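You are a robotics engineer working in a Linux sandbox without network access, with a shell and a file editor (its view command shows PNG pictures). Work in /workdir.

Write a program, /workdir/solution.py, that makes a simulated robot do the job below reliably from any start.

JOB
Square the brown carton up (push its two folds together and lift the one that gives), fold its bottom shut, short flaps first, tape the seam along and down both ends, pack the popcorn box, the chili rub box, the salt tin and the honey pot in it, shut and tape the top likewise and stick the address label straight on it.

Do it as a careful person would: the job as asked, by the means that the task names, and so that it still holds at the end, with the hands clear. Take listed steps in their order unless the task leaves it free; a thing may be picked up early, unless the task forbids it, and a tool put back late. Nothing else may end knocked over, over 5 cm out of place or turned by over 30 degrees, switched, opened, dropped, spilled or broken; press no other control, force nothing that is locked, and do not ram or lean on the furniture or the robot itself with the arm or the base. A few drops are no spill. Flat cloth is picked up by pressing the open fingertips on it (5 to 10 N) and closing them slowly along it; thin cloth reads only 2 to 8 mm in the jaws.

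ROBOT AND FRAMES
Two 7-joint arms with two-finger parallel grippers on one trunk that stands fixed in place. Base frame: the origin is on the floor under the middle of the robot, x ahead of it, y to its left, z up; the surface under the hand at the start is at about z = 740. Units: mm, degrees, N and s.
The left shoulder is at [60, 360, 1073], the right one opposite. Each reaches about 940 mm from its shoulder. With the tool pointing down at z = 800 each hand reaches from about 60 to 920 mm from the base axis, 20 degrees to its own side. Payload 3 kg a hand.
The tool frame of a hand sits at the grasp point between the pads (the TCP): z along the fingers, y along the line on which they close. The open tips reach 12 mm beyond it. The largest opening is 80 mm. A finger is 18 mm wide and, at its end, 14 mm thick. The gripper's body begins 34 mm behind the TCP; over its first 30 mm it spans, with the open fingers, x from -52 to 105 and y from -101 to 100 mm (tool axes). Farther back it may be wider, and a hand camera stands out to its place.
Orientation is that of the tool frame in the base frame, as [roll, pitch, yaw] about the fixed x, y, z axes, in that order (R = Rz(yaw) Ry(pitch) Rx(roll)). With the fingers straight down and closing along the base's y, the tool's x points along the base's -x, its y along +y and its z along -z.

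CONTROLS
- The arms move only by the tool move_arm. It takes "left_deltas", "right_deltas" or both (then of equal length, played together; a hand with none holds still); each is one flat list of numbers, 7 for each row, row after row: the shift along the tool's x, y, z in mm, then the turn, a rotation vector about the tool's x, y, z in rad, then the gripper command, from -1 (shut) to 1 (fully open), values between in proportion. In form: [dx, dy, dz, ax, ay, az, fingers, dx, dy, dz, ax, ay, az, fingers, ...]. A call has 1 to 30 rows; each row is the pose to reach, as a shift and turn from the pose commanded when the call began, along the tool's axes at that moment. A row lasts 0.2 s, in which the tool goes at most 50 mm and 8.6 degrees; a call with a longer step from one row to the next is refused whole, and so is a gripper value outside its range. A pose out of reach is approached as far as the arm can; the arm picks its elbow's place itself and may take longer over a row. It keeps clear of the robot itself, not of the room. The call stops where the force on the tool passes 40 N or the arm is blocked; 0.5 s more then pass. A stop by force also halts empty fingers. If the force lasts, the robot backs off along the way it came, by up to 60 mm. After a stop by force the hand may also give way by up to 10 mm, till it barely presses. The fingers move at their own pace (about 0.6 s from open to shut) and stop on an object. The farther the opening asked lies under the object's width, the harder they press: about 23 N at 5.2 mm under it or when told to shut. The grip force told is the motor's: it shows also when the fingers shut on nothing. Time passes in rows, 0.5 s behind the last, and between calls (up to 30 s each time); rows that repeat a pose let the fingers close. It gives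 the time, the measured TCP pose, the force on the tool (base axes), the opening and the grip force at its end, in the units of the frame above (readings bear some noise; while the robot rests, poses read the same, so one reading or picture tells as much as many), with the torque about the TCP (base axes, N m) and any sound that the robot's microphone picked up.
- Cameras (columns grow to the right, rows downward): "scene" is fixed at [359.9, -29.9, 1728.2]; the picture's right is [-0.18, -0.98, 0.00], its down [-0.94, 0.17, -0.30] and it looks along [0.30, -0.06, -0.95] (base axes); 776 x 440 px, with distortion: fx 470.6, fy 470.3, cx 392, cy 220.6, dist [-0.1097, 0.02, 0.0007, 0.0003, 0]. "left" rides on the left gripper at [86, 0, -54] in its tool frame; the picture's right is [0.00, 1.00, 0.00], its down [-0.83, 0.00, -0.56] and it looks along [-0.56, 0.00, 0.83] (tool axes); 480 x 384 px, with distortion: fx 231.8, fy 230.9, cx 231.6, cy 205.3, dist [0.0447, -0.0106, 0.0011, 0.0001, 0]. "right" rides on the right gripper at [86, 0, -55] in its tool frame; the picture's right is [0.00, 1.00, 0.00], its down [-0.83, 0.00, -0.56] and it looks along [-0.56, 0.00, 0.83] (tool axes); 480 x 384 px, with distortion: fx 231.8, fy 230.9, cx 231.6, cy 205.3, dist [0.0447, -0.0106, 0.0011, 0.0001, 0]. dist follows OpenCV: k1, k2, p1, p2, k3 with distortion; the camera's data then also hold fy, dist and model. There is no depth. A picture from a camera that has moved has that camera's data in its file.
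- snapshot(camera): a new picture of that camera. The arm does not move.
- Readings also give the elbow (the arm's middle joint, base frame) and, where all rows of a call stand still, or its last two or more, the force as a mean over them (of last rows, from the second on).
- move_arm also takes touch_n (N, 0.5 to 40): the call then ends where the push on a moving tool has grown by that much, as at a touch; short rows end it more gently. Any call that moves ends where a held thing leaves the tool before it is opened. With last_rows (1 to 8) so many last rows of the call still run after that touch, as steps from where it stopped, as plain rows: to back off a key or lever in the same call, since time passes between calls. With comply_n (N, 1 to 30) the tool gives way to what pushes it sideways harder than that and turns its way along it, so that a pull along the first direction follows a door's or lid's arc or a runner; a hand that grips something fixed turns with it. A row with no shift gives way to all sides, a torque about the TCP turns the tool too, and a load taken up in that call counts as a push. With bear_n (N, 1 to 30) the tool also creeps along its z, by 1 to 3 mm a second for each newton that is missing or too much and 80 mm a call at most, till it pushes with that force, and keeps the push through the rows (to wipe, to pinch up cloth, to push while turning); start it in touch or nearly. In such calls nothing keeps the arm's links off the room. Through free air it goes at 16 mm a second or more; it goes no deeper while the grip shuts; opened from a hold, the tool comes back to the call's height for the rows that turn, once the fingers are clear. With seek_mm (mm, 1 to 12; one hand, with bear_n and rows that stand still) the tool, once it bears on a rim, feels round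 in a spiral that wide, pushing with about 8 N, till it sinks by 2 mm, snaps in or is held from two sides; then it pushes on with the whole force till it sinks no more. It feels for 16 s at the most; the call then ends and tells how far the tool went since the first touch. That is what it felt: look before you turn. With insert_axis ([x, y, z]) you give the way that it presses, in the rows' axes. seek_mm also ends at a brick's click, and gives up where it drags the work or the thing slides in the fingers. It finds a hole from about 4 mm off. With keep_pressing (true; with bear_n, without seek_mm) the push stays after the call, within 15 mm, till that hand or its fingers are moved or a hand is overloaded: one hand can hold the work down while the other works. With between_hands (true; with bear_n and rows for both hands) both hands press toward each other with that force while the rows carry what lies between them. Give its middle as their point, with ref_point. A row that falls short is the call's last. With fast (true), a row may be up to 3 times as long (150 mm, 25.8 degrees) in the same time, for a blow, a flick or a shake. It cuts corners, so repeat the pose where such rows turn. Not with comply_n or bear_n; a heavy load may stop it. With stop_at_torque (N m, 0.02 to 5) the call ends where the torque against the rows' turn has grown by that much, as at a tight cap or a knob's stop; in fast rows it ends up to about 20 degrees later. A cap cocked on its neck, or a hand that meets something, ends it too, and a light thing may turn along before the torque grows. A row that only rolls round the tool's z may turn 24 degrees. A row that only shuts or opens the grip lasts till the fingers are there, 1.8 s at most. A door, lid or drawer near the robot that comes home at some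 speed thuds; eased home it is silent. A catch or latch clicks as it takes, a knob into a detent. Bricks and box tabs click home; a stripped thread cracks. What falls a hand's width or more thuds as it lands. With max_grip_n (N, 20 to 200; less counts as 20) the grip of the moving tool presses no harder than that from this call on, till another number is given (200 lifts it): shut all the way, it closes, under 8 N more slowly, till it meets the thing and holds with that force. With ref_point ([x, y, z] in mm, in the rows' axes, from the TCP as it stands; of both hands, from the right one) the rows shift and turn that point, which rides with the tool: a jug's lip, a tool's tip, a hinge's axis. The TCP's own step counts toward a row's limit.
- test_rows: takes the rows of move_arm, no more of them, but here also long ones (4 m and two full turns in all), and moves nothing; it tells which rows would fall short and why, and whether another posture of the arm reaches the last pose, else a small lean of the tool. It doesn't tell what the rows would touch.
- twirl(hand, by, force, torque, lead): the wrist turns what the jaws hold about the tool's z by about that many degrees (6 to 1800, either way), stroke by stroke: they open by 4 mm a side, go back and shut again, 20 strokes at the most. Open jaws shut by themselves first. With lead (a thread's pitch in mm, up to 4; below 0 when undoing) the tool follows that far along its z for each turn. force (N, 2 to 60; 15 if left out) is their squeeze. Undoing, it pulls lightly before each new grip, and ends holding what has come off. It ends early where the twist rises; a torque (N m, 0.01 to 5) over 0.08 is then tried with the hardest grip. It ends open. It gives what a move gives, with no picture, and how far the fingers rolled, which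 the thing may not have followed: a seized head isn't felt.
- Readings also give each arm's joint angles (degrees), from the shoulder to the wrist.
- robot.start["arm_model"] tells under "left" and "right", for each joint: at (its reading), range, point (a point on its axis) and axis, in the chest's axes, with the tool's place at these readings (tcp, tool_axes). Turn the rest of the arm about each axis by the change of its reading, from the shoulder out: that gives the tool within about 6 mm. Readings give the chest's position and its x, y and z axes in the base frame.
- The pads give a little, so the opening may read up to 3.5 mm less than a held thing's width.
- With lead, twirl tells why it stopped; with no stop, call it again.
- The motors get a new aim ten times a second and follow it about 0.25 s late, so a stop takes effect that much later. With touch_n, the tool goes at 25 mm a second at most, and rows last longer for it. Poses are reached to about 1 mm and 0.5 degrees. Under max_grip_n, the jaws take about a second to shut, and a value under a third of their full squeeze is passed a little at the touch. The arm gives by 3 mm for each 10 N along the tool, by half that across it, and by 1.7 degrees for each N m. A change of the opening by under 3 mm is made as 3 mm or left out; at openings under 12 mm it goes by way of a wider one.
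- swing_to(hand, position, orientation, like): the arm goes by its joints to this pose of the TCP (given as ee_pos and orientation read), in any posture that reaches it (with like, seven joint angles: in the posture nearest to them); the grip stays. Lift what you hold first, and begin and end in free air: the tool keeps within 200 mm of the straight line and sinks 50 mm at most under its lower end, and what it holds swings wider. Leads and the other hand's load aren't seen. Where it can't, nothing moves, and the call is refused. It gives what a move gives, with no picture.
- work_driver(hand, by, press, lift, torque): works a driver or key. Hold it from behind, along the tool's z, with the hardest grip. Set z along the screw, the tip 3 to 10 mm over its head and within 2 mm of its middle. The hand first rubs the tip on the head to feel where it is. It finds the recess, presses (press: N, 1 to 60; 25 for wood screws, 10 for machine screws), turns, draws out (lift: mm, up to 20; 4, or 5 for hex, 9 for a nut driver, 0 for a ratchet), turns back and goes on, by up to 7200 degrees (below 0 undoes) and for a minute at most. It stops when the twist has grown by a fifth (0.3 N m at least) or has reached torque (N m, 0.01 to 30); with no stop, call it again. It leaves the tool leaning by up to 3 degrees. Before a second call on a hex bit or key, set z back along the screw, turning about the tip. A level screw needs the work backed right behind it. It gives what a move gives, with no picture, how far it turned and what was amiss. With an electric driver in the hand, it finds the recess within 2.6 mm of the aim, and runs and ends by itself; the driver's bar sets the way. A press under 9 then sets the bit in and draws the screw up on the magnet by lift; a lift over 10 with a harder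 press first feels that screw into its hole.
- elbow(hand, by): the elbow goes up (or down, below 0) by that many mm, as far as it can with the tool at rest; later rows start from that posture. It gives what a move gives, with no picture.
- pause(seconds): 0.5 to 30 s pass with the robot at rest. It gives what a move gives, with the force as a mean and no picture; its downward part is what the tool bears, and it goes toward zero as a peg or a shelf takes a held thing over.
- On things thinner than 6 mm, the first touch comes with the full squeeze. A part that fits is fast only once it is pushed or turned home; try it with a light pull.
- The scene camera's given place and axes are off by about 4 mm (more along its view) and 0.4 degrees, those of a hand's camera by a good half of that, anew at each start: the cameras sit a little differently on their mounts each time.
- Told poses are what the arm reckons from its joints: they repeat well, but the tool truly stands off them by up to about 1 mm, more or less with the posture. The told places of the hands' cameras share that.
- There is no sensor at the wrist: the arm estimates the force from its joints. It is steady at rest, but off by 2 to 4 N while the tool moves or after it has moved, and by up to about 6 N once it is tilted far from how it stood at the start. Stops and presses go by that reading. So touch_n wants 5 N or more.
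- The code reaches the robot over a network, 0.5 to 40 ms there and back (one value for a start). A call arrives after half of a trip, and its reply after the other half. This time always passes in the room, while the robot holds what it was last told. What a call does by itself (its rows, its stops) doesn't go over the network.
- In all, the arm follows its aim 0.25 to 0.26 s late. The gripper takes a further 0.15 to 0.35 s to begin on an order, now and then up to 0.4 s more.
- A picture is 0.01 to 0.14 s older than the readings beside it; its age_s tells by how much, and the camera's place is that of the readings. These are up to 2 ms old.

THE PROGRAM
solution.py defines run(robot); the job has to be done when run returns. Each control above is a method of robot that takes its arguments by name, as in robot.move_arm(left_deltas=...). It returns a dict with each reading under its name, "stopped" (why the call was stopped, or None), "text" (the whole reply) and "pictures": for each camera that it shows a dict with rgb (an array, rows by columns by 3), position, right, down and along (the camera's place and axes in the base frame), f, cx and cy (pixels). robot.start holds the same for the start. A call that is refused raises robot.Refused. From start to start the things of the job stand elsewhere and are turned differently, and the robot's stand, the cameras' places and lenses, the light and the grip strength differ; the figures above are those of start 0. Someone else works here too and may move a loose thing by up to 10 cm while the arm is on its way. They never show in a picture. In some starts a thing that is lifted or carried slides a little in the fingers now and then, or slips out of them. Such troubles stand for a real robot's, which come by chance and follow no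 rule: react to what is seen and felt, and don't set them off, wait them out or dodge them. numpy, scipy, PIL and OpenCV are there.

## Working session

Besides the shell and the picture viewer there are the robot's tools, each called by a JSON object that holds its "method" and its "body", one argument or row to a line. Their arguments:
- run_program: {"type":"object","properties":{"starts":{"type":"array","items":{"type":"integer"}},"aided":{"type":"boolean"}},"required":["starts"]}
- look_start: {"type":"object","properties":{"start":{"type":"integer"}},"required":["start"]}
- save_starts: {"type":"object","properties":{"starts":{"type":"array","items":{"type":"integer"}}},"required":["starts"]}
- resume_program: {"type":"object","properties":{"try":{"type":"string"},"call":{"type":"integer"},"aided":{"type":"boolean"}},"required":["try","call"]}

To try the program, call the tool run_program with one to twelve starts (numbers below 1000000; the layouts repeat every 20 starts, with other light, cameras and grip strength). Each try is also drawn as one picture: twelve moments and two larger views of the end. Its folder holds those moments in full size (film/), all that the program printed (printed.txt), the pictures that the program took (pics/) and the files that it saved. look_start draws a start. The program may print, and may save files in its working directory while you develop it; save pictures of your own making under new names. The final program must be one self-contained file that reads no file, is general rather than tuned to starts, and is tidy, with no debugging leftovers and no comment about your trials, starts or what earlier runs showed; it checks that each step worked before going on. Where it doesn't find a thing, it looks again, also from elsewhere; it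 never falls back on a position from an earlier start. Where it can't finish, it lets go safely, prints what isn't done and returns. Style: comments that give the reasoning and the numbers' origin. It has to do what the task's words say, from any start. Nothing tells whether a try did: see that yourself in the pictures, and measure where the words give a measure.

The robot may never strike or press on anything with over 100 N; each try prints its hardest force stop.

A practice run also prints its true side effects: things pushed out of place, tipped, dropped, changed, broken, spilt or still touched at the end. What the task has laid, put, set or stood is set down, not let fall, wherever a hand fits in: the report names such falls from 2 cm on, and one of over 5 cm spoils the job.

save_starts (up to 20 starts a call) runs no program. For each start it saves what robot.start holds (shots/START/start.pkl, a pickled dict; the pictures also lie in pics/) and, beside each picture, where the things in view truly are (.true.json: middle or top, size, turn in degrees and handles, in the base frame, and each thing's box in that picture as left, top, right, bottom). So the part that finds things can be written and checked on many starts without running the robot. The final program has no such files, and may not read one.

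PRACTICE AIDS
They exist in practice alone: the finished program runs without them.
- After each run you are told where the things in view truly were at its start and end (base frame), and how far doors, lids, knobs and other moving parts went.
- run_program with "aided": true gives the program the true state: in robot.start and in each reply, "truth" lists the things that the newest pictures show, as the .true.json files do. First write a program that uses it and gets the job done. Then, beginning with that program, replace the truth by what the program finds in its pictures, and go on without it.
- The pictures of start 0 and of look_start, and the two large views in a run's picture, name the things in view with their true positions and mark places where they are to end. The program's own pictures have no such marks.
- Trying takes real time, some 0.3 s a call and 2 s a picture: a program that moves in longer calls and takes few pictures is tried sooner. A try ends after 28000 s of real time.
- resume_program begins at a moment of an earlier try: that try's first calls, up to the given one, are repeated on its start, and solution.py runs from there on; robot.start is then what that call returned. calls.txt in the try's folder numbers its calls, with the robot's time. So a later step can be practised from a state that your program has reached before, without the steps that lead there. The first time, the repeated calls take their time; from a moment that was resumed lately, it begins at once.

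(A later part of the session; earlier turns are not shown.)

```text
truly, at the start (base frame, mm): brown carton middle [634.0, -166.0, 742.0], turned -80.0 degrees; popcorn box middle [698.0, 50.0, 771.0], turned -99.0 degrees; brown carton inside top [587.0, -174.0, 818.0], turned -80.0 degrees; chili rub box middle [715.0, 155.0, 768.0], turned -99.0 degrees; salt tin middle [793.0, 38.0, 772.0], turned -99.0 degrees; honey pot middle [809.0, 136.0, 775.0], turned -99.0 degrees; address label middle [511.0, 47.0, 815.0], turned -93.0 degrees; brown carton back bottom flap middle [569.0, -329.0, 751.0], turned to 0.0 degrees (shut 90.0, open 0.0); brown carton right bottom flap middle [578.0, -363.0, 744.0], turned to -0.0 degrees (shut 90.0, open 0.0); brown carton back wall middle [659.0, -313.0, 751.0], turned to 178.0 degrees (shut 90.0, open 0.0); brown carton right wall middle [665.0, -348.0, 744.0], turned to 2.0 degrees (shut 90.0, open 0.0); brown carton front bottom flap middle [544.0, -181.0, 742.0], turned to 0.0 degrees (shut 90.0, open 0.0); brown carton back top flap middle [749.0, -298.0, 751.0], turned to 0.0 degrees (shut 90.0, open 0.0); brown carton left bottom flap middle [541.0, -146.0, 748.0], turned to 0.0 degrees (shut 90.0, open 0.0); brown carton left wall middle [628.0, -131.0, 748.0], turned to 2.0 degrees (shut 90.0, open 0.0); label feeder middle [537.0, 45.0, 777.0], turned -93.0 degrees
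truly, at the end (base frame, mm): brown carton middle [589.0, -139.0, 869.0], turned -170.0 degrees; popcorn box middle [698.0, 50.0, 771.0], turned -99.0 degrees; chili rub box middle [715.0, 155.0, 768.0], turned -99.0 degrees; salt tin middle [793.0, 38.0, 772.0], turned -99.0 degrees; honey pot middle [809.0, 136.0, 775.0], turned -99.0 degrees; address label middle [511.0, 47.0, 815.0], turned -93.0 degrees; brown carton front bottom flap middle [594.0, -169.0, 945.0], turned to 53.2 degrees (shut 90.0, open 0.0); brown carton back bottom flap middle [607.0, -261.0, 945.0], turned to 53.3 degrees (shut 90.0, open 0.0); label feeder middle [537.0, 45.0, 777.0], turned -93.0 degrees; brown carton back wall middle [613.0, -291.0, 869.0], turned to 91.0 degrees (shut 90.0, open 0.0); brown carton right bottom flap middle [528.0, -228.0, 915.0], turned to 95.5 degrees (shut 90.0, open 0.0); brown carton left bottom flap middle [673.0, -202.0, 920.0], turned to 87.9 degrees (shut 90.0, open 0.0); brown carton right wall middle [491.0, -234.0, 869.0], turned to 89.0 degrees (shut 90.0, open 0.0); brown carton front top flap middle [589.0, -140.0, 778.0], turned to 0.5 degrees (shut 90.0, open 0.0); brown carton left wall middle [711.0, -196.0, 869.0], turned to 89.0 degrees (shut 90.0, open 0.0); brown carton back top flap middle [612.0, -290.0, 778.0], turned to 1.4 degrees (shut 90.0, open 0.0)
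truly, parts that move: brown carton back bottom flap turns from 90 (shut) to 0 (open) degrees: 0 at the start, -0.2 to 90.3 on the way, 53.3 at the end; brown carton right bottom flap turns from 90 (shut) to 0 (open) degrees: -0 at the start, -0.6 to 157.4 on the way, 95.5 at the end; brown carton back wall turns from 90 (shut) to 0 (open) degrees: 178 at the start, 45 to 178 on the way, 91 at the end; brown carton right wall turns from 90 (shut) to 0 (open) degrees: 2 at the start, 2 to 135 on the way, 89 at the end; brown carton front bottom flap turns from 90 (shut) to 0 (open) degrees: 0 at the start, 0 to 90.3 on the way, 53.2 at the end; brown carton back top flap turns from 90 (shut) to 0 (open) degrees: 0 at the start, 0 to 1.6 on the way, 1.4 at the end; brown carton left bottom flap turns from 90 (shut) to 0 (open) degrees: 0 at the start, 0 to 143 on the way, 87.9 at the end; brown carton left wall turns from 90 (shut) to 0 (open) degrees: 2 at the start, 2 to 135 on the way, 89 at the end
Trouble as I tape the bottom: stopped in row 9 (right hand): the held thing left the tool; the commanded pose is now the measured one
Trouble as I tape the bottom: the tape gun is not to be seen
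Trouble as I tape the bottom: the tape gun is not to be seen
Trouble as I tape the bottom: the tape gun is not to be seen
Trouble as I tape the bottom: the tape gun is not to be seen
Not done: tape the bottom; turn the carton over; open its top wide; pack the popcorn box; pack the chili rub box; pack the salt tin; pack the honey pot; look at the packed carton; fold the top's short flaps; fold the top's long flaps; tape the top; put the tape gun back; stick the label on

start 41: the program ran to its end; ended at 374 s after 204 calls; force stops 0; side effects: none; picture: runs/077_start41/film.png
truly, at the start (base frame, mm): brown carton middle [680.0, -177.0, 742.0], turned -110.0 degrees; popcorn box middle [706.0, 23.0, 771.0], turned -94.0 degrees; brown carton inside top [636.0, -161.0, 818.0], turned -110.0 degrees; chili rub box middle [714.0, 129.0, 768.0], turned -94.0 degrees; salt tin middle [802.0, 19.0, 772.0], turned -94.0 degrees; honey pot middle [809.0, 119.0, 775.0], turned -94.0 degrees; address label middle [532.0, 60.0, 815.0], turned -76.0 degrees; brown carton back bottom flap middle [543.0, -287.0, 751.0], turned to 0.0 degrees (shut 90.0, open 0.0); brown carton back wall middle [628.0, -318.0, 751.0], turned to 178.0 degrees (shut 90.0, open 0.0); label feeder middle [557.0, 66.0, 777.0], turned -76.0 degrees; brown carton right bottom flap middle [534.0, -321.0, 744.0], turned to -0.0 degrees (shut 90.0, open 0.0); brown carton right wall middle [616.0, -351.0, 744.0], turned to 2.0 degrees (shut 90.0, open 0.0); brown carton back top flap middle [714.0, -349.0, 751.0], turned to 0.0 degrees (shut 90.0, open 0.0); brown carton front bottom flap middle [594.0, -146.0, 742.0], turned to 0.0 degrees (shut 90.0, open 0.0); brown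 carton right top flap middle [699.0, -381.0, 744.0], turned to -0.0 degrees (shut 90.0, open 0.0); brown carton left bottom flap middle [610.0, -114.0, 748.0], turned to 0.0 degrees (shut 90.0, open 0.0)
truly, at the end (base frame, mm): brown carton middle [593.0, -143.0, 869.0], turned -169.0 degrees; address label middle [532.0, 60.0, 815.0], turned -76.0 degrees; brown carton front bottom flap middle [599.0, -174.0, 945.0], turned to 53.3 degrees (shut 90.0, open 0.0); brown carton back bottom flap middle [613.0, -265.0, 945.0], turned to 52.9 degrees (shut 90.0, open 0.0); brown carton back wall middle [619.0, -295.0, 869.0], turned to 91.1 degrees (shut 90.0, open 0.0); label feeder middle [557.0, 66.0, 777.0], turned -76.0 degrees; brown carton right bottom flap middle [533.0, -233.0, 920.0], turned to 87.9 degrees (shut 90.0, open 0.0); brown carton left bottom flap middle [678.0, -205.0, 914.0], turned to 96.9 degrees (shut 90.0, open 0.0); red tape gun middle [745.0, -306.0, 794.0], turned -156.0 degrees; brown carton right wall middle [496.0, -240.0, 869.0], turned to 88.9 degrees (shut 90.0, open 0.0); brown carton front top flap middle [593.0, -144.0, 778.0], turned to 0.2 degrees (shut 90.0, open 0.0); brown carton back top flap middle [618.0, -294.0, 778.0], turned to 1.6 degrees (shut 90.0, open 0.0); brown carton left wall middle [716.0, -199.0, 869.0], turned to 88.9 degrees (shut 90.0, open 0.0); gift board middle [758.0, 73.0, 746.0], turned -94.0 degrees; brown carton right top flap middle [496.0, -240.0, 782.0], turned to -0.0 degrees (shut 90.0, open 0.0); sachet middle [638.0, -870.0, 751.0], turned -90.0 degrees
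truly, parts that move: brown carton back bottom flap turns from 90 (shut) to 0 (open) degrees: 0 at the start, 0 to 90.3 on the way, 52.9 at the end; brown carton back wall turns from 90 (shut) to 0 (open) degrees: 178 at the start, 45 to 178 on the way, 91.1 at the end; brown carton right bottom flap turns from 90 (shut) to 0 (open) degrees: -0 at the start, -0.4 to 144 on the way, 87.9 at the end; brown carton right wall turns from 90 (shut) to 0 (open) degrees: 2 at the start, 2 to 135 on the way, 88.9 at the end; brown carton back top flap turns from 90 (shut) to 0 (open) degrees: 0 at the start, -0.3 to 1.9 on the way, 1.6 at the end; brown carton front bottom flap turns from 90 (shut) to 0 (open) degrees: 0 at the start, 0 to 90.3 on the way, 53.3 at the end; brown carton right top flap turns from 90 (shut) to 0 (open) degrees: -0 at the start, -0 to -0 on the way, -0 at the end; brown carton left bottom flap turns from 90 (shut) to 0 (open) degrees: 0 at the start, 0 to 159.7 on the way, 96.9 at the end
Trouble as I tape the bottom: stopped in row 8 (right hand): the held thing left the tool; the commanded pose is now the measured one
Trouble as I tape the bottom: the tape gun is not to be seen
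Trouble as I tape the bottom: the tape gun is not to be seen
Trouble as I tape the bottom: the tape gun is not to be seen
Trouble as I tape the bottom: the tape gun is not to be seen
Not done: tape the bottom; turn the carton over; open its top wide; pack the popcorn box; pack the chili rub box; pack the salt tin; pack the honey pot; look at the packed carton; fold the top's short flaps; fold the top's long flaps; tape the top; put the tape gun back; stick the label on

start 73: the program ran to its end; ended at 796 s after 406 calls; force stops 0; side effects: none; picture: runs/077_start73/film.png
truly, at the start (base frame, mm): brown carton middle [678.0, -187.0, 742.0], turned -100.0 degrees; popcorn box middle [698.0, 26.0, 771.0], turned -93.0 degrees; brown carton inside top [632.0, -179.0, 818.0], turned -100.0 degrees; chili rub box middle [703.0, 132.0, 768.0], turned -93.0 degrees; salt tin middle [794.0, 24.0, 772.0], turned -93.0 degrees; honey pot middle [799.0, 124.0, 775.0], turned -93.0 degrees; address label middle [525.0, 61.0, 815.0], turned -112.0 degrees; brown carton back bottom flap middle [562.0, -318.0, 751.0], turned to 0.0 degrees (shut 90.0, open 0.0); brown carton right bottom flap middle [559.0, -354.0, 744.0], turned to -0.0 degrees (shut 90.0, open 0.0); brown carton back wall middle [652.0, -335.0, 751.0], turned to 178.0 degrees (shut 90.0, open 0.0); brown carton right wall middle [645.0, -369.0, 744.0], turned to 2.0 degrees (shut 90.0, open 0.0); label feeder middle [549.0, 51.0, 777.0], turned -112.0 degrees; brown carton front bottom flap middle [588.0, -171.0, 742.0], turned to 0.0 degrees (shut 90.0, open 0.0); brown carton left bottom flap middle [598.0, -137.0, 748.0], turned to 0.0 degrees (shut 90.0, open 0.0);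 brown carton back top flap middle [741.0, -351.0, 751.0], turned to 0.0 degrees (shut 90.0, open 0.0); brown carton right top flap middle [731.0, -385.0, 744.0], turned to -0.0 degrees (shut 90.0, open 0.0)
truly, at the end (base frame, mm): brown carton middle [587.0, -139.0, 795.0], turned 11.0 degrees; address label middle [595.0, -178.0, 850.0], turned -79.0 degrees; brown carton back top flap middle [610.0, -252.0, 848.0], turned to 90.2 degrees (shut 90.0, open 0.0); brown carton front top flap middle [594.0, -177.0, 848.0], turned to 90.4 degrees (shut 90.0, open 0.0); brown carton right top flap middle [675.0, -201.0, 843.0], turned to 91.7 degrees (shut 90.0, open 0.0); brown carton left top flap middle [530.0, -228.0, 842.0], turned to 92.7 degrees (shut 90.0, open 0.0); brown carton back wall middle [618.0, -290.0, 795.0], turned to 90.6 degrees (shut 90.0, open 0.0); brown carton left wall middle [492.0, -236.0, 795.0], turned to 89.4 degrees (shut 90.0, open 0.0); brown carton right wall middle [712.0, -193.0, 795.0], turned to 89.4 degrees (shut 90.0, open 0.0); label feeder middle [549.0, 51.0, 777.0], turned -112.0 degrees; red tape gun middle [667.0, -578.0, 769.0], turned 10.0 degrees
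truly, parts that move: brown carton back bottom flap turns from 90 (shut) to 0 (open) degrees: 0 at the start, 0 to 90.4 on the way, 90 at the end; brown carton right bottom flap turns from 90 (shut) to 0 (open) degrees: -0 at the start, -0.7 to 152 on the way, 89.7 at the end; brown carton back wall turns from 90 (shut) to 0 (open) degrees: 178 at the start, 45 to 178 on the way, 90.6 at the end; brown carton right wall turns from 90 (shut) to 0 (open) degrees: 2 at the start, 2 to 135 on the way, 89.4 at the end; brown carton front bottom flap turns from 90 (shut) to 0 (open) degrees: 0 at the start, 0 to 90.4 on the way, 90 at the end; brown carton left bottom flap turns from 90 (shut) to 0 (open) degrees: 0 at the start, 0 to 148.6 on the way, 89.7 at the end; brown carton back top flap turns from 90 (shut) to 0 (open) degrees: 0 at the start, -122.8 to 90.5 on the way, 90.2 at the end; brown carton right top flap turns from 90 (shut) to 0 (open) degrees: -0 at the start, -0 to 149.2 on the way, 91.7 at the end
The carton is packed, taped and labelled.

start 75: the program ran to its end; ended at 820 s after 424 calls; force stops 0; side effects: none; picture: runs/077_start75/film.png
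truly, at the start (base frame, mm): brown carton middle [616.0, -185.0, 742.0], turned -81.0 degrees; popcorn box middle [706.0, 39.0, 771.0], turned -100.0 degrees; brown carton inside top [569.0, -193.0, 818.0], turned -81.0 degrees; chili rub box middle [724.0, 143.0, 768.0], turned -100.0 degrees; salt tin middle [801.0, 25.0, 772.0], turned -100.0 degrees; honey pot middle [818.0, 124.0, 775.0], turned -100.0 degrees; address label middle [546.0, 82.0, 815.0], turned -85.0 degrees; label feeder middle [572.0, 84.0, 777.0], turned -85.0 degrees; brown carton back bottom flap middle [550.0, -348.0, 751.0], turned to 0.0 degrees (shut 90.0, open 0.0); brown carton front bottom flap middle [526.0, -200.0, 742.0], turned to 0.0 degrees (shut 90.0, open 0.0); brown carton back wall middle [640.0, -333.0, 751.0], turned to 178.0 degrees (shut 90.0, open 0.0); brown carton left bottom flap middle [524.0, -165.0, 748.0], turned to 0.0 degrees (shut 90.0, open 0.0); brown carton left wall middle [610.0, -150.0, 748.0], turned to 2.0 degrees (shut 90.0, open 0.0); brown carton back top flap middle [730.0, -318.0, 751.0], turned to 0.0 degrees (shut 90.0, open 0.0); gift board middle [762.0, 83.0, 746.0], turned -100.0 degrees; brown carton front top flap middle [706.0, -170.0, 742.0], turned to 0.0 degrees (shut 90.0, open 0.0)
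truly, at the end (base frame, mm): brown carton middle [584.0, -139.0, 795.0], turned 11.0 degrees; address label middle [593.0, -180.0, 850.0], turned -79.0 degrees; brown carton back top flap middle [610.0, -252.0, 848.0], turned to 90.2 degrees (shut 90.0, open 0.0); brown carton front top flap middle [591.0, -177.0, 848.0], turned to 90.4 degrees (shut 90.0, open 0.0); brown carton right top flap middle [673.0, -201.0, 844.0], turned to 90.8 degrees (shut 90.0, open 0.0); brown carton left top flap middle [528.0, -227.0, 842.0], turned to 92.6 degrees (shut 90.0, open 0.0); brown carton back wall middle [617.0, -289.0, 795.0], turned to 91.7 degrees (shut 90.0, open 0.0); brown carton left wall middle [491.0, -236.0, 795.0], turned to 88.3 degrees (shut 90.0, open 0.0); brown carton right wall middle [710.0, -193.0, 795.0], turned to 88.3 degrees (shut 90.0, open 0.0); label feeder middle [571.0, 84.0, 777.0], turned -85.0 degrees; red tape gun middle [663.0, -565.0, 769.0], turned 7.0 degrees
truly, parts that move: brown carton back bottom flap turns from 90 (shut) to 0 (open) degrees: 0 at the start, 0 to 90.3 on the way, 90 at the end; brown carton front bottom flap turns from 90 (shut) to 0 (open) degrees: 0 at the start, 0 to 90.3 on the way, 90 at the end; brown carton back wall turns from 90 (shut) to 0 (open) degrees: 178 at the start, 45 to 178 on the way, 91.7 at the end; brown carton left bottom flap turns from 90 (shut) to 0 (open) degrees: 0 at the start, 0 to 148.4 on the way, 89.7 at the end; brown carton left wall turns from 90 (shut) to 0 (open) degrees: 2 at the start, 2 to 135 on the way, 88.3 at the end; brown carton back top flap turns from 90 (shut) to 0 (open) degrees: 0 at the start, -122.7 to 90.4 on the way, 90.2 at the end; brown carton front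 top flap turns from 90 (shut) to 0 (open) degrees: 0 at the start, -121.4 to 90.4 on the way, 90.4 at the end; brown carton right bottom flap turns from 90 (shut) to 0 (open) degrees: -0 at the start, -0.4 to 152.1 on the way, 89.7 at the end
Trouble as I pack the popcorn box: the popcorn box is no longer under the hand
The carton is packed, taped and labelled.

start 76: the program ran to its end; ended at 787 s after 404 calls; force stops 0; side effects: none; picture: runs/077_start76/film.png
truly, at the start (base frame, mm): brown carton middle [624.0, -167.0, 742.0], turned -99.0 degrees; popcorn box middle [709.0, 34.0, 771.0], turned -96.0 degrees; brown carton inside top [578.0, -160.0, 818.0], turned -99.0 degrees; chili rub box middle [721.0, 139.0, 768.0], turned -96.0 degrees; salt tin middle [805.0, 26.0, 772.0], turned -96.0 degrees; honey pot middle [816.0, 125.0, 775.0], turned -96.0 degrees; address label middle [541.0, 83.0, 815.0], turned -85.0 degrees; brown carton back wall middle [600.0, -315.0, 751.0], turned to 178.0 degrees (shut 90.0, open 0.0); brown carton back top flap middle [690.0, -330.0, 751.0], turned to 0.0 degrees (shut 90.0, open 0.0); brown carton right wall middle [594.0, -350.0, 744.0], turned to 2.0 degrees (shut 90.0, open 0.0); brown carton back bottom flap middle [510.0, -301.0, 751.0], turned to 0.0 degrees (shut 90.0, open 0.0); label feeder middle [567.0, 85.0, 777.0], turned -85.0 degrees; brown carton right top flap middle [681.0, -364.0, 744.0], turned to -0.0 degrees (shut 90.0, open 0.0); brown carton right bottom flap middle [508.0, -336.0, 744.0], turned to -0.0 degrees (shut 90.0, open 0.0); brown carton left wall middle [630.0, -133.0, 748.0], turned to 2.0 degrees (shut 90.0, open 0.0); brown carton front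 top flap middle [714.0, -182.0, 742.0], turned to 0.0 degrees (shut 90.0, open 0.0)
truly, at the end (base frame, mm): brown carton middle [590.0, -139.0, 795.0], turned 11.0 degrees; address label middle [600.0, -180.0, 850.0], turned -79.0 degrees; brown carton front top flap middle [598.0, -176.0, 848.0], turned to 90.4 degrees (shut 90.0, open 0.0); brown carton back top flap middle [615.0, -252.0, 848.0], turned to 90.3 degrees (shut 90.0, open 0.0); brown carton right top flap middle [679.0, -200.0, 843.0], turned to 91.7 degrees (shut 90.0, open 0.0); brown carton left top flap middle [534.0, -228.0, 843.0], turned to 91.4 degrees (shut 90.0, open 0.0); brown carton back wall middle [622.0, -289.0, 795.0], turned to 90.8 degrees (shut 90.0, open 0.0); brown carton right wall middle [716.0, -192.0, 795.0], turned to 89.2 degrees (shut 90.0, open 0.0); brown carton left wall middle [497.0, -236.0, 795.0], turned to 89.2 degrees (shut 90.0, open 0.0); label feeder middle [567.0, 85.0, 777.0], turned -85.0 degrees; red tape gun middle [651.0, -577.0, 769.0], turned -13.0 degrees
truly, parts that move: brown carton back wall turns from 90 (shut) to 0 (open) degrees: 178 at the start, 45 to 178 on the way, 90.8 at the end; brown carton back top flap turns from 90 (shut) to 0 (open) degrees: 0 at the start, -120.8 to 90.5 on the way, 90.3 at the end; brown carton right wall turns from 90 (shut) to 0 (open) degrees: 2 at the start, 2 to 135 on the way, 89.2 at the end; brown carton back bottom flap turns from 90 (shut) to 0 (open) degrees: 0 at the start, -0.2 to 90.4 on the way, 90 at the end; brown carton right top flap turns from 90 (shut) to 0 (open) degrees: -0 at the start, -0 to 151.3 on the way, 91.7 at the end; brown carton right bottom flap turns from 90 (shut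) to 0 (open) degrees: -0 at the start, -0.8 to 151.7 on the way, 89.7 at the end; brown carton left wall turns from 90 (shut) to 0 (open) degrees: 2 at the start, 2 to 135 on the way, 89.2 at the end; brown carton front top flap turns from 90 (shut) to 0 (open) degrees: 0 at the start, -122.1 to 90.4 on the way, 90.4 at the end
The carton is packed, taped and labelled.

start 77: the program ran to its end; ended at 860 s after 444 calls; force stops 0; side effects: none; picture: runs/077_start77/film.png
truly, at the start (base frame, mm): brown carton middle [623.0, -194.0, 742.0], turned -102.0 degrees; popcorn box middle [691.0, 44.0, 771.0], turned -94.0 degrees; brown carton inside top [577.0, -185.0, 818.0], turned -102.0 degrees; chili rub box middle [698.0, 150.0, 768.0], turned -94.0 degrees; salt tin middle [787.0, 40.0, 772.0], turned -94.0 degrees; honey pot middle [794.0, 140.0, 775.0], turned -94.0 degrees; address label middle [506.0, 85.0, 815.0], turned -97.0 degrees; label feeder middle [532.0, 82.0, 777.0], turned -97.0 degrees; gift board middle [743.0, 94.0, 746.0], turned -94.0 degrees; brown carton back wall middle [592.0, -341.0, 751.0], turned to 178.0 degrees (shut 90.0, open 0.0); brown carton back bottom flap middle [503.0, -323.0, 751.0], turned to 0.0 degrees (shut 90.0, open 0.0); brown carton front bottom flap middle [533.0, -176.0, 742.0], turned to 0.0 degrees (shut 90.0, open 0.0); brown carton left wall middle [630.0, -160.0, 748.0], turned to 2.0 degrees (shut 90.0, open 0.0); brown carton left bottom flap middle [544.0, -142.0, 748.0], turned to 0.0 degrees (shut 90.0, open 0.0); brown carton right wall middle [585.0, -376.0, 744.0], turned to 2.0 degrees (shut 90.0, open 0.0); brown carton right bottom flap middle [500.0, -358.0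, 744.0], turned to -0.0 degrees (shut 90.0, open 0.0)
truly, at the end (base frame, mm): brown carton middle [585.0, -140.0, 795.0], turned 11.0 degrees; address label middle [598.0, -179.0, 850.0], turned -79.0 degrees; brown carton back top flap middle [611.0, -253.0, 848.0], turned to 90.1 degrees (shut 90.0, open 0.0); brown carton front top flap middle [593.0, -178.0, 848.0], turned to 90.4 degrees (shut 90.0, open 0.0); brown carton left top flap middle [529.0, -229.0, 843.0], turned to 91.4 degrees (shut 90.0, open 0.0); brown carton right top flap middle [674.0, -202.0, 844.0], turned to 90.6 degrees (shut 90.0, open 0.0); brown carton back wall middle [618.0, -290.0, 795.0], turned to 91.3 degrees (shut 90.0, open 0.0); brown carton left wall middle [492.0, -237.0, 795.0], turned to 88.7 degrees (shut 90.0, open 0.0); brown carton right wall middle [712.0, -194.0, 795.0], turned to 88.7 degrees (shut 90.0, open 0.0); label feeder middle [532.0, 82.0, 777.0], turned -97.0 degrees; red tape gun middle [642.0, -585.0, 769.0], turned 1.0 degrees
truly, parts that move: brown carton back wall turns from 90 (shut) to 0 (open) degrees: 178 at the start, 45 to 178 on the way, 91.3 at the end; brown carton back bottom flap turns from 90 (shut) to 0 (open) degrees: 0 at the start, 0 to 90.4 on the way, 90 at the end; brown carton front bottom flap turns from 90 (shut) to 0 (open) degrees: 0 at the start, 0 to 90.4 on the way, 90 at the end; brown carton left wall turns from 90 (shut) to 0 (open) degrees: 2 at the start, 2 to 135 on the way, 88.7 at the end; brown carton left bottom flap turns from 90 (shut) to 0 (open) degrees: 0 at the start, 0 to 144.9 on the way, 89.7 at the end; brown carton right wall turns from 90 (shut) to 0 (open) degrees: 2 at the start, 2 to 135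 on the way, 88.7 at the end; brown carton right bottom flap turns from 90 (shut) to 0 (open) degrees: -0 at the start, -0.9 to 157 on the way, 89.7 at the end; brown carton right top flap turns from 90 (shut) to 0 (open) degrees: -0 at the start, -0 to 149.6 on the way, 90.6 at the end
Trouble as I tape the top: stopped in row 7 (right hand): the held thing left the tool; the commanded pose is now the measured one
The carton is packed, taped and labelled.

start 78: the program ran to its end; ended at 833 s after 426 calls; force stops 0; side effects: none; picture: runs/077_start78/film.png
truly, at the start (base frame, mm): brown carton middle [585.0, -218.0, 742.0], turned -96.0 degrees; popcorn box middle [695.0, 21.0, 771.0], turned -101.0 degrees; brown carton inside top [538.0, -213.0, 818.0], turned -96.0 degrees; chili rub box middle [715.0, 125.0, 768.0], turned -101.0 degrees; salt tin middle [790.0, 6.0, 772.0], turned -101.0 degrees; honey pot middle [809.0, 104.0, 775.0], turned -101.0 degrees; address label middle [529.0, 35.0, 815.0], turned -99.0 degrees; label feeder middle [554.0, 31.0, 777.0], turned -99.0 degrees; brown carton back wall middle [569.0, -367.0, 751.0], turned to 178.0 degrees (shut 90.0, open 0.0); brown carton back bottom flap middle [478.0, -358.0, 751.0], turned to 0.0 degrees (shut 90.0, open 0.0); brown carton right wall middle [565.0, -402.0, 744.0], turned to 2.0 degrees (shut 90.0, open 0.0); brown carton back top flap middle [660.0, -377.0, 751.0], turned to 0.0 degrees (shut 90.0, open 0.0); brown carton right bottom flap middle [478.0, -393.0, 744.0], turned to -0.0 degrees (shut 90.0, open 0.0); brown carton left wall middle [588.0, -183.0, 748.0], turned to 2.0 degrees (shut 90.0, open 0.0); brown carton front bottom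 flap middle [494.0, -209.0, 742.0], turned to 0.0 degrees (shut 90.0, open 0.0); brown carton left bottom flap middle [501.0, -174.0, 748.0], turned to 0.0 degrees (shut 90.0, open 0.0)
truly, at the end (base frame, mm): brown carton middle [584.0, -139.0, 795.0], turned 11.0 degrees; address label middle [595.0, -180.0, 850.0], turned -79.0 degrees; brown carton front top flap middle [591.0, -176.0, 848.0], turned to 90.4 degrees (shut 90.0, open 0.0); brown carton back top flap middle [610.0, -251.0, 848.0], turned to 90.2 degrees (shut 90.0, open 0.0); brown carton right top flap middle [673.0, -200.0, 844.0], turned to 90.9 degrees (shut 90.0, open 0.0); brown carton left top flap middle [528.0, -228.0, 843.0], turned to 92.1 degrees (shut 90.0, open 0.0); brown carton back wall middle [617.0, -289.0, 795.0], turned to 91.1 degrees (shut 90.0, open 0.0); brown carton right wall middle [710.0, -192.0, 795.0], turned to 88.9 degrees (shut 90.0, open 0.0); brown carton left wall middle [491.0, -236.0, 795.0], turned to 88.9 degrees (shut 90.0, open 0.0); label feeder middle [554.0, 31.0, 777.0], turned -99.0 degrees
truly, parts that move: brown carton back wall turns from 90 (shut) to 0 (open) degrees: 178 at the start, 45 to 178 on the way, 91.1 at the end; brown carton back bottom flap turns from 90 (shut) to 0 (open) degrees: 0 at the start, -0.1 to 90.3 on the way, 90 at the end; brown carton right wall turns from 90 (shut) to 0 (open) degrees: 2 at the start, 2 to 135 on the way, 88.9 at the end; brown carton back top flap turns from 90 (shut) to 0 (open) degrees: 0 at the start, -122 to 90.4 on the way, 90.2 at the end; brown carton right bottom flap turns from 90 (shut) to 0 (open) degrees: -0 at the start, -0.6 to 154.8 on the way, 89.7 at the end; brown carton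 left wall turns from 90 (shut) to 0 (open) degrees: 2 at the start, 2 to 135 on the way, 88.9 at the end; brown carton front bottom flap turns from 90 (shut) to 0 (open) degrees: 0 at the start, 0 to 90.4 on the way, 90 at the end; brown carton left bottom flap turns from 90 (shut) to 0 (open) degrees: 0 at the start, 0 to 146.3 on the way, 89.7 at the end
The carton is packed, taped and labelled.

start 79: the program ran to its end; ended at 789 s after 405 calls; force stops 0; side effects: none; picture: runs/077_start79/film.png
truly, at the start (base frame, mm): brown carton middle [658.0, -201.0, 742.0], turned -83.0 degrees; popcorn box middle [705.0, 30.0, 771.0], turned -96.0 degrees; brown carton inside top [612.0, -206.0, 818.0], turned -83.0 degrees; chili rub box middle [716.0, 135.0, 768.0], turned -96.0 degrees; salt tin middle [801.0, 23.0, 772.0], turned -96.0 degrees; honey pot middle [812.0, 122.0, 775.0], turned -96.0 degrees; address label middle [525.0, 31.0, 815.0], turned -82.0 degrees; brown carton back bottom flap middle [585.0, -360.0, 751.0], turned to 0.0 degrees (shut 90.0, open 0.0); brown carton front bottom flap middle [568.0, -211.0, 742.0], turned to 0.0 degrees (shut 90.0, open 0.0); brown carton left bottom flap middle [567.0, -176.0, 748.0], turned to 0.0 degrees (shut 90.0, open 0.0); brown carton back wall middle [676.0, -350.0, 751.0], turned to 178.0 degrees (shut 90.0, open 0.0); brown carton left wall middle [654.0, -166.0, 748.0], turned to 2.0 degrees (shut 90.0, open 0.0); brown carton right wall middle [680.0, -385.0, 744.0], turned to 2.0 degrees (shut 90.0, open 0.0); label feeder middle [551.0, 35.0, 777.0], turned -82.0 degrees; brown carton back top flap middle [767.0, -339.0, 751.0], turned to 0.0 degrees (shut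 90.0, open 0.0); brown carton front top flap middle [749.0, -190.0, 742.0], turned to 0.0 degrees (shut 90.0, open 0.0)
truly, at the end (base frame, mm): brown carton middle [589.0, -139.0, 795.0], turned 10.0 degrees; address label middle [597.0, -180.0, 850.0], turned -80.0 degrees; brown carton front top flap middle [595.0, -176.0, 848.0], turned to 90.4 degrees (shut 90.0, open 0.0); brown carton back top flap middle [613.0, -252.0, 848.0], turned to 90.1 degrees (shut 90.0, open 0.0); brown carton right top flap middle [677.0, -202.0, 844.0], turned to 90.9 degrees (shut 90.0, open 0.0); brown carton left top flap middle [531.0, -227.0, 843.0], turned to 92.1 degrees (shut 90.0, open 0.0); brown carton back wall middle [620.0, -289.0, 795.0], turned to 91.3 degrees (shut 90.0, open 0.0); brown carton right wall middle [714.0, -194.0, 795.0], turned to 88.7 degrees (shut 90.0, open 0.0); brown carton left wall middle [494.0, -235.0, 795.0], turned to 88.7 degrees (shut 90.0, open 0.0); label feeder middle [551.0, 35.0, 777.0], turned -82.0 degrees; red tape gun middle [640.0, -578.0, 769.0], turned -5.0 degrees
truly, parts that move: brown carton back bottom flap turns from 90 (shut) to 0 (open) degrees: 0 at the start, 0 to 90.3 on the way, 90 at the end; brown carton front bottom flap turns from 90 (shut) to 0 (open) degrees: 0 at the start, 0 to 90.4 on the way, 90 at the end; brown carton left bottom flap turns from 90 (shut) to 0 (open) degrees: 0 at the start, 0 to 144.5 on the way, 89.7 at the end; brown carton back wall turns from 90 (shut) to 0 (open) degrees: 178 at the start, 45 to 178 on the way, 91.3 at the end; brown carton left wall turns from 90 (shut) to 0 (open) degrees: 2 at the start, 2 to 135 on the way, 88.7 at the end; brown carton right wall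 turns from 90 (shut) to 0 (open) degrees: 2 at the start, 2 to 135 on the way, 88.7 at the end; brown carton back top flap turns from 90 (shut) to 0 (open) degrees: 0 at the start, -121.5 to 90.3 on the way, 90.1 at the end; brown carton front top flap turns from 90 (shut) to 0 (open) degrees: 0 at the start, -122.1 to 90.4 on the way, 90.4 at the end
The carton is packed, taped and labelled.

start 82: the program ran to its end; ended at 798 s after 401 calls; force stops 0; side effects: none; picture: runs/077_start82/film.png
truly, at the start (base frame, mm): brown carton middle [612.0, -204.0, 742.0], turned -107.0 degrees; popcorn box middle [711.0, 33.0, 771.0], turned -91.0 degrees; brown carton inside top [567.0, -190.0, 818.0], turned -107.0 degrees; chili rub box middle [712.0, 139.0, 768.0], turned -91.0 degrees; salt tin middle [807.0, 34.0, 772.0], turned -91.0 degrees; honey pot middle [808.0, 134.0, 775.0], turned -91.0 degrees; address label middle [551.0, 49.0, 815.0], turned -92.0 degrees; brown carton back wall middle [568.0, -347.0, 751.0], turned to 178.0 degrees (shut 90.0, open 0.0); brown carton right wall middle [558.0, -381.0, 744.0], turned to 2.0 degrees (shut 90.0, open 0.0); brown carton back top flap middle [655.0, -374.0, 751.0], turned to 0.0 degrees (shut 90.0, open 0.0); brown carton right top flap middle [642.0, -406.0, 744.0], turned to -0.0 degrees (shut 90.0, open 0.0); label feeder middle [577.0, 49.0, 777.0], turned -92.0 degrees; brown carton back bottom flap middle [481.0, -320.0, 751.0], turned to 0.0 degrees (shut 90.0, open 0.0); brown carton right bottom flap middle [474.0, -355.0, 744.0], turned to -0.0 degrees (shut 90.0, open 0.0); red tape gun middle [654.0, -567.0, 769.0], turned -5.0 degrees; brown carton front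 top flap middle [699.0, -230.0, 742.0], turned to 0.0 degrees (shut 90.0, open 0.0)
truly, at the end (base frame, mm): brown carton middle [586.0, -140.0, 795.0], turned 11.0 degrees; address label middle [596.0, -181.0, 850.0], turned -80.0 degrees; brown carton front top flap middle [594.0, -177.0, 848.0], turned to 90.4 degrees (shut 90.0, open 0.0); brown carton back top flap middle [610.0, -253.0, 848.0], turned to 90.2 degrees (shut 90.0, open 0.0); brown carton left top flap middle [529.0, -229.0, 843.0], turned to 91.1 degrees (shut 90.0, open 0.0); brown carton right top flap middle [674.0, -201.0, 842.0], turned to 93.2 degrees (shut 90.0, open 0.0); brown carton back wall middle [617.0, -290.0, 795.0], turned to 90.7 degrees (shut 90.0, open 0.0); brown carton right wall middle [712.0, -194.0, 795.0], turned to 89.3 degrees (shut 90.0, open 0.0); brown carton left wall middle [492.0, -237.0, 795.0], turned to 89.3 degrees (shut 90.0, open 0.0); label feeder middle [577.0, 49.0, 777.0], turned -92.0 degrees; red tape gun middle [660.0, -570.0, 769.0], turned -6.0 degrees
truly, parts that move: brown carton back wall turns from 90 (shut) to 0 (open) degrees: 178 at the start, 45 to 178 on the way, 90.7 at the end; brown carton right wall turns from 90 (shut) to 0 (open) degrees: 2 at the start, 2 to 135 on the way, 89.3 at the end; brown carton back top flap turns from 90 (shut) to 0 (open) degrees: 0 at the start, -120.9 to 90.4 on the way, 90.2 at the end; brown carton right top flap turns from 90 (shut) to 0 (open) degrees: -0 at the start, -0 to 154 on the way, 93.2 at the end; brown carton back bottom flap turns from 90 (shut) to 0 (open) degrees: 0 at the start, -0.1 to 90.4 on the way, 90 at the end; brown carton right bottom flap turns from 90 (shut)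 to 0 (open) degrees: -0 at the start, -0.5 to 153.3 on the way, 89.7 at the end; brown carton front top flap turns from 90 (shut) to 0 (open) degrees: 0 at the start, -121.6 to 90.4 on the way, 90.4 at the end; brown carton left bottom flap turns from 90 (shut) to 0 (open) degrees: 0 at the start, 0 to 147.5 on the way, 89.7 at the end
The carton is packed, taped and labelled.
```

```bash
cd /workdir; for s in 71 41; do echo == $s; grep -n -A14 "take_gun\|grip right 2" runs/077_start$s/log.txt | tail -32 | cut -c1-220; done; echo; for s in 48 65 77; do echo == $s; grep -B6 -A6 "right hand): the held" runs/077_start$s/log.txt | cut -c1-220 | head -14; done; grep -h "grip right 2" runs/077_*/log.txt | sort | uniq -c | head -0; for d in runs/077_*; do echo $d $(grep "grip right 2" $d/log.txt | awk '{print $4}' | tr '\n' ' ') sag $(grep " sag " $d/log.txt | awk '{print $2}' | tr '\n' ' '); done
```

```text
== 71
4:   grip right 21.9 34.3
5-[15] d3 gun  ((585.8,-713),-0.9) ERR (-0.2,0,-0.9) s[0.99]
6-   mount left (-0.8,1.4,3.3)
7-[20] d5 sleeve  ((615.1,-56.2),-80.1,1.8) ERR (0.1,0.7,0.1,-0.2) s[0.28, 0.87]
8-      q (33,38,9,72,4,63,-52) (-37,10,30,114,8,60,-101) aimerr ['(-0.1,-0.1,0.1)', '(-0.2,0.2,0)']
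9-   feel drag_sleeve -4 (3.4,6,8.8)
10-[30] d6 sleeve  ((559.2,-197.7),-59.9,1.7) ERR (-0.8,3.1,0.1,-0.3) s[0.82]
11-      q (37,41,10,67,3,65,-47) (-40,6,28,118,10,60,-108) aimerr ['(-0.1,0.5,-0.2)', '(0.3,0.6,0.7)']
12-   feel pop_sleeve 12 (8.1,12.5,18,22.1,27.8)
13-[44] d7 sleeve  ((554.9,-196.9),-59.5,14.2) ERR (-1.1,0.9,0.5,-0.7) s[0.83]
14-      q (35,40,11,65,2,67,-47) (-39,5,26,116,11,63,-108) aimerr ['(-0.1,-0.7,-0)', '(0.1,0.2,0.1)']
15-[58] d8 sleeve  ((556.7,-200.3),-59.3,89.6) ERR (-0.3,0.5,0.7,1) s[0.84]
16-      q (38,39,6,60,5,74,-49) (-36,3,24,110,11,70,-105) aimerr ['(-0.6,1.2,-0)', '(-0,0.4,0.4)']
17-   grip right 3.1 33.8
18-[70] d9 box  ((594.3,-214.1),57,-14.4,(0.6,-0.5),(-0.1,0.2),True) ERR (1.9,0.9,0,-0.2,0.6,-0.3,-0.2,0.2) s[0.73]
--
30:   grip right 21.9 33.5
31-    . [111] stick_tape:1058 L (-0.4,0.5,24.5) R (-3.8,-4,-6.3) 78.8 21.9 
32-   sag -0.25
33-   [113] stick_tape:1061 STOP row 9 (right hand): the held thing left the tool  
34-LET GO Trouble('stopped in row 9 (right hand): the held thing left the tool; the commanded pose is now the measured one')
35-[124] d15 box  ((601.5,-213.8),9.9,-1.2,(90,90),(51.3,51.6),True) ERR (0.5,1,-0.1,-0.2,2.1,-5.5,-1.9,-1.7) s[0.97]
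36-      q (29,22,10,68,6,82,-52) (-39,-5,34,101,14,84,-96) aimerr ['(0.2,-0,-0.5)', '(0.3,-0.1,-0.6)']
37-[126] d16 gun  None ERR ((878.3,-246.2),-143) s[0.35, 0.47]
38-[128] d17 gun  None ERR None s[0.29, 0.35]
39-[130] d18 gun  None ERR ((878.3,-246.2),-143) s[0.28, 0.57]
40-[132] d19 gun  None ERR ((878.3,-246.2),-143) s[0.33, 0.56]
41-[134] d20 gun  None ERR None s[0.35, 0.45]
42-LET GO Trouble('the tape gun is not to be seen')
43-[145] d21 box  ((601.5,-214),9.8,-1.2,(90,90),(51.2,51.4),True) ERR (0.4,0.8,-0.2,-0.2,2.1,-5.5,-2,-1.9) s[0.96]
44-      q (28,23,11,67,5,83,-52) (-34,-4,29,101,14,84,-96) aimerr ['(-1,0,-0.2)', '(-0.2,0.7,0.4)']
== 41
4:   grip right 22.1 27.2
5-[15] d3 gun  ((585.3,-714.3),-0.8) ERR (-1.7,-0.3,-0.8) s[0.99]
6-   mount left (-4.4,2.6,4.2)
7-[20] d5 sleeve  ((716.6,-76.1),-109.9,1.8) ERR (0.2,-2.5,-0,-0.2) s[0.8, 0.81]
8-      q (33,38,8,71,5,64,-53) (-37,10,30,114,8,60,-101) aimerr ['(0.3,0,-0.6)', '(0.3,0.4,-0.5)']
9-   feel drag_sleeve -4 (2.9,6.5,8.5)
10-[30] d6 sleeve  ((554.5,-198.5),-59.9,1.8) ERR (-0.5,-0.8,0.1,-0.2) s[0.73]
11-      q (36,40,10,68,2,64,-47) (-40,6,27,118,10,60,-108) aimerr ['(0.7,-0.4,-0.2)', '(0.6,-0.3,0)']
12-   feel pop_sleeve 12 (6.1,10.8,15.9,21.6,27.2)
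13-[44] d7 sleeve  ((551.1,-199.4),-59,13.4) ERR (-1.9,-1.7,1,-0.8) s[0.8]
14-      q (36,40,10,65,2,67,-47) (-38,5,25,116,11,62,-108) aimerr ['(-0.2,-0.4,-0.6)', '(0.1,0.2,0.4)']
15-[58] d8 sleeve  ((552.4,-205.2),-58.7,87.3) ERR (0,-1.5,0.3,-1.1) s[0.76]
16-      q (40,39,3,60,7,74,-50) (-33,2,22,111,12,70,-106) aimerr ['(-1.4,1.2,-0)', '(0.3,-0.2,-0.2)']
17-   grip right 3.2 26.8
18-[70] d9 box  ((593.2,-216.4),57.9,-14.7,(-0.3,-0.4),(-0.8,0.6),True) ERR (1.9,-1.3,0.9,-0.3,-0.3,-0.2,-0.9,0.6) s[0.72]
--
30:   grip right 22.1 27.2
31-    . [111] stick_tape:1058 L (1.3,1.2,22.4) R (0.3,2.5,-2.9) 78.7 21.9 
32-   sag 0.0
33-   [113] stick_tape:1061 STOP row 8 (right hand): the held thing left the tool  thud
34-LET GO Trouble('stopped in row 8 (right hand): the held thing left the tool; the commanded pose is now the measured one')
35-[124] d15 box  ((606.4,-220.9),10.9,-1.2,(90,90),(52.2,52.3),True) ERR (0.2,-2.3,-0.1,-0.1,-6.9,2.1,-1.1,-0.6) s[0.9]
36-      q (29,25,10,65,5,83,-52) (-32,-3,27,100,13,84,-96) aimerr ['(0.4,-0.2,0.3)', '(-0.3,0.2,0.1)']
37-[126] d16 gun  None ERR ((773.3,-273.7),-156) s[0.41, 0.46]
38-[128] d17 gun  None ERR ((773.3,-273.7),-156) s[0.39, 0.45]
39-[130] d18 gun  None ERR ((773.3,-273.7),-156) s[0.51, 0.49]
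40-[132] d19 gun  None ERR ((773.3,-273.7),-156) s[0.4, 0.46]
41-[134] d20 gun  None ERR None s[0.28, 0.38]
42-LET GO Trouble('the tape gun is not to be seen')
43-[145] d21 box  ((606.3,-220.6),10.9,-1.3,(90,90),(52.6,52.4),True) ERR (0,-2,-0.1,-0.2,-6.9,2.1,-0.7,-0.5) s[0.89]
44-      q (29,26,11,64,5,84,-52) (-35,-3,30,100,14,84,-96) aimerr ['(0.1,-0.3,-0.3)', '(0.1,0.4,0.2)']

== 48
   feel cut_tape 123 (8.4)
    . [394] cut_tape:1097 L (1.3,2.4,18.1) R (-10.8,-3.9,-1.9) 79.8 22.0 rip, rip
    . [395] cut_tape:1099 L (3.9,2.7,16.9) R (-1.1,-3.4,-4.2) 79.8 22.0 snap, rip
    . [396] cut_tape:1101 L (3.5,2.6,16.8) R (-2.5,-4.1,-4.7) 79.5 22.0 
    . [397] cut_tape:1104 L (3.4,2.5,17) R (-1.4,-3.1,-5.6) 79.5 22.0 
    . [398] cut_tape:1105 L (3.5,2.4,16.4) R (-2.2,-3.8,-5.3) 79.5 22.0 snap
   [401] lay_gun:789 STOP row 10 (right hand): the held thing left the tool  
LET GO Trouble('stopped in row 10 (right hand): the held thing left the tool; the commanded pose is now the measured one')
[413] d52 box  ((607.1,-215.7),10.8,0.4,(90,90),(90,90),False) ERR (2.1,-1.7,-0.2,-0.7,-2.6,-1.8,-0.4,-0.3) s[0.66]
      q (35,22,2,80,10,71,-56) (-32,-3,28,111,14,73,-98) aimerr ['(0.1,-0.3,0.2)', '(-0.1,-0.3,-0.6)']
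[416] d53 box  ((606.3,-215.8),10.6,0.9,(90,90),(90,90),False) ERR (1.2,-1.7,-0.4,-0.2,-2.6,-1.8,-0.4,-0.3) s[0.66]
      q (35,22,2,79,10,72,-56) (-32,-3,28,110,14,73,-98) aimerr ['(0.1,0.3,0.1)', '(0.1,0.1,-0.1)']
   tape left 21 True d53 [20, 19, 19, 19, 19, 18, 17, 15, 14, 12, 10, 8, 7, 7, 7, 7, 7, 10, 11, 13, 15]
   tape left 5 True d54 [14, 12, 11, 10, 9]
== 65
   feel cut_tape 123 (8.3)
    . [354] cut_tape:1097 L (-1.6,2.1,20.6) R (-6.8,-1.8,-2.3) 79.7 21.8 rip, rip
    . [355] cut_tape:1099 L (3,0.5,19.6) R (-0.8,-0.7,-4.5) 79.7 22.3 snap, rip
    . [356] cut_tape:1101 L (2.2,1.1,20.2) R (-1.1,0.2,-3.6) 79.7 22.3 
    . [357] cut_tape:1104 L (2.4,0.9,19.9) R (-0.5,-0.6,-4) 79.7 22.1 
    . [358] cut_tape:1105 L (2.2,0.9,20.1) R (0.2,0.3,-3.6) 79.7 21.8 snap
   [361] lay_gun:789 STOP row 11 (right hand): the held thing left the tool  
LET GO Trouble('stopped in row 11 (right hand): the held thing left the tool; the commanded pose is now the measured one')
[373] d44 box  ((603.3,-215),10.8,0.7,(90,90),(90,90),False) ERR (-0.9,0.2,-0.2,0.3,-2.8,-3.4,-0.5,-0.3) s[0.79]
      q (35,21,3,80,9,72,-55) (-39,-4,35,111,15,74,-98) aimerr ['(0.4,-0.2,-0.1)', '(-0.1,0.5,-0.3)']
[376] d45 box  ((603,-214.8),10.8,0.4,(90,90),(90,90),False) ERR (-1.2,0.5,-0.2,-0,-2.8,-3.4,-0.5,-0.3) s[0.77]
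      q (37,22,-1,80,10,72,-56) (-39,-3,35,111,14,74,-98) aimerr ['(-0.1,-0.1,-0.1)', '(-0.9,-0,0.5)']
   tape left 21 True d45 [21, 20, 19, 19, 19, 17, 16, 15, 15, 12, 10, 9, 9, 6, 7, 6, 6, 8, 9, 11, 15]
   tape left 5 True d46 [14, 14, 11, 11, 9]
== 77
[308] d41 box  ((600.3,-214.8),10.1,1,(90,90),(41.5,40.2),False) ERR (0.3,1.4,0.1,-0.3,-0.6,-1.5,0.6,-0.6) s[0.92]
      q (36,21,0,81,10,71,-56) (-38,-4,34,111,15,74,-98) aimerr ['(0.5,0.4,0)', '(0.2,-0.2,0.2)']
[310] d42 gun  ((590.8,-711.6),-0.9) ERR (0.8,-0.6,-0.9) s[0.99]
   feel tape_seam -13 (15.3,18.9,22.6)
[318] d43 gun  ((590,-712.4),-0.9) ERR (-0,-1.4,-0.9) s[0.97]
   grip right 21.9 33.0
   [323] stick_tape:1058 STOP row 7 (right hand): the held thing left the tool  
LET GO Trouble('stopped in row 7 (right hand): the held thing left the tool; the commanded pose is now the measured one')
[334] d44 box  ((600.2,-215),10.2,0.9,(90,90),(41.4,41.2),False) ERR (0.2,1.3,0.2,-0.4,-0.6,-1.5,-0.1,-0.2) s[0.9]
      q (36,21,0,81,10,71,-56) (-37,-4,33,112,15,73,-98) aimerr ['(-0.4,-0.5,-0.2)', '(0.1,-0.1,0.2)']
[336] d45 gun  ((555.4,-567.5),-38.9) ERR (0.2,-0.4,-0.9) s[0.76, 0.99]
[338] d46 gun  ((555.2,-568.6),-39) ERR (-0,-1.4,-1) s[0.96]
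   grip right 21.9 33.5
[349] d47 gun  ((585.6,-712.6),-0.8) ERR (-0.4,-0.6,-0.8) s[0.99]
runs/077_start41 27.2 27.2 sag 0.0
runs/077_start48 36.8 37.4 36.7 36.7 sag 0.0 -0.25
runs/077_start64 21.1 21.4 21.1 21.6 21.0 20.9 20.9 sag 14.5 18.75 18.5 18.25 18.5 3.0
runs/077_start65 35.9 35.8 36.1 36.0 sag 0.25 1.25
runs/077_start71 34.3 33.5 sag -0.25
runs/077_start73 31.2 31.0 31.2 sag -0.5 0.0
runs/077_start75 41.5 40.9 41.2 sag 0.25 0.25
runs/077_start76 36.3 36.5 35.3 sag -0.75 -1.25
runs/077_start77 33.1 32.9 33.0 33.5 32.6 sag 1.0 0.75
runs/077_start78 28.0 27.9 27.8 sag 3.0 1.5
runs/077_start79 41.0 41.4 41.0 sag 0.5 4.75
runs/077_start82 41.9 42.0 41.9 sag 0.5 0.0
```

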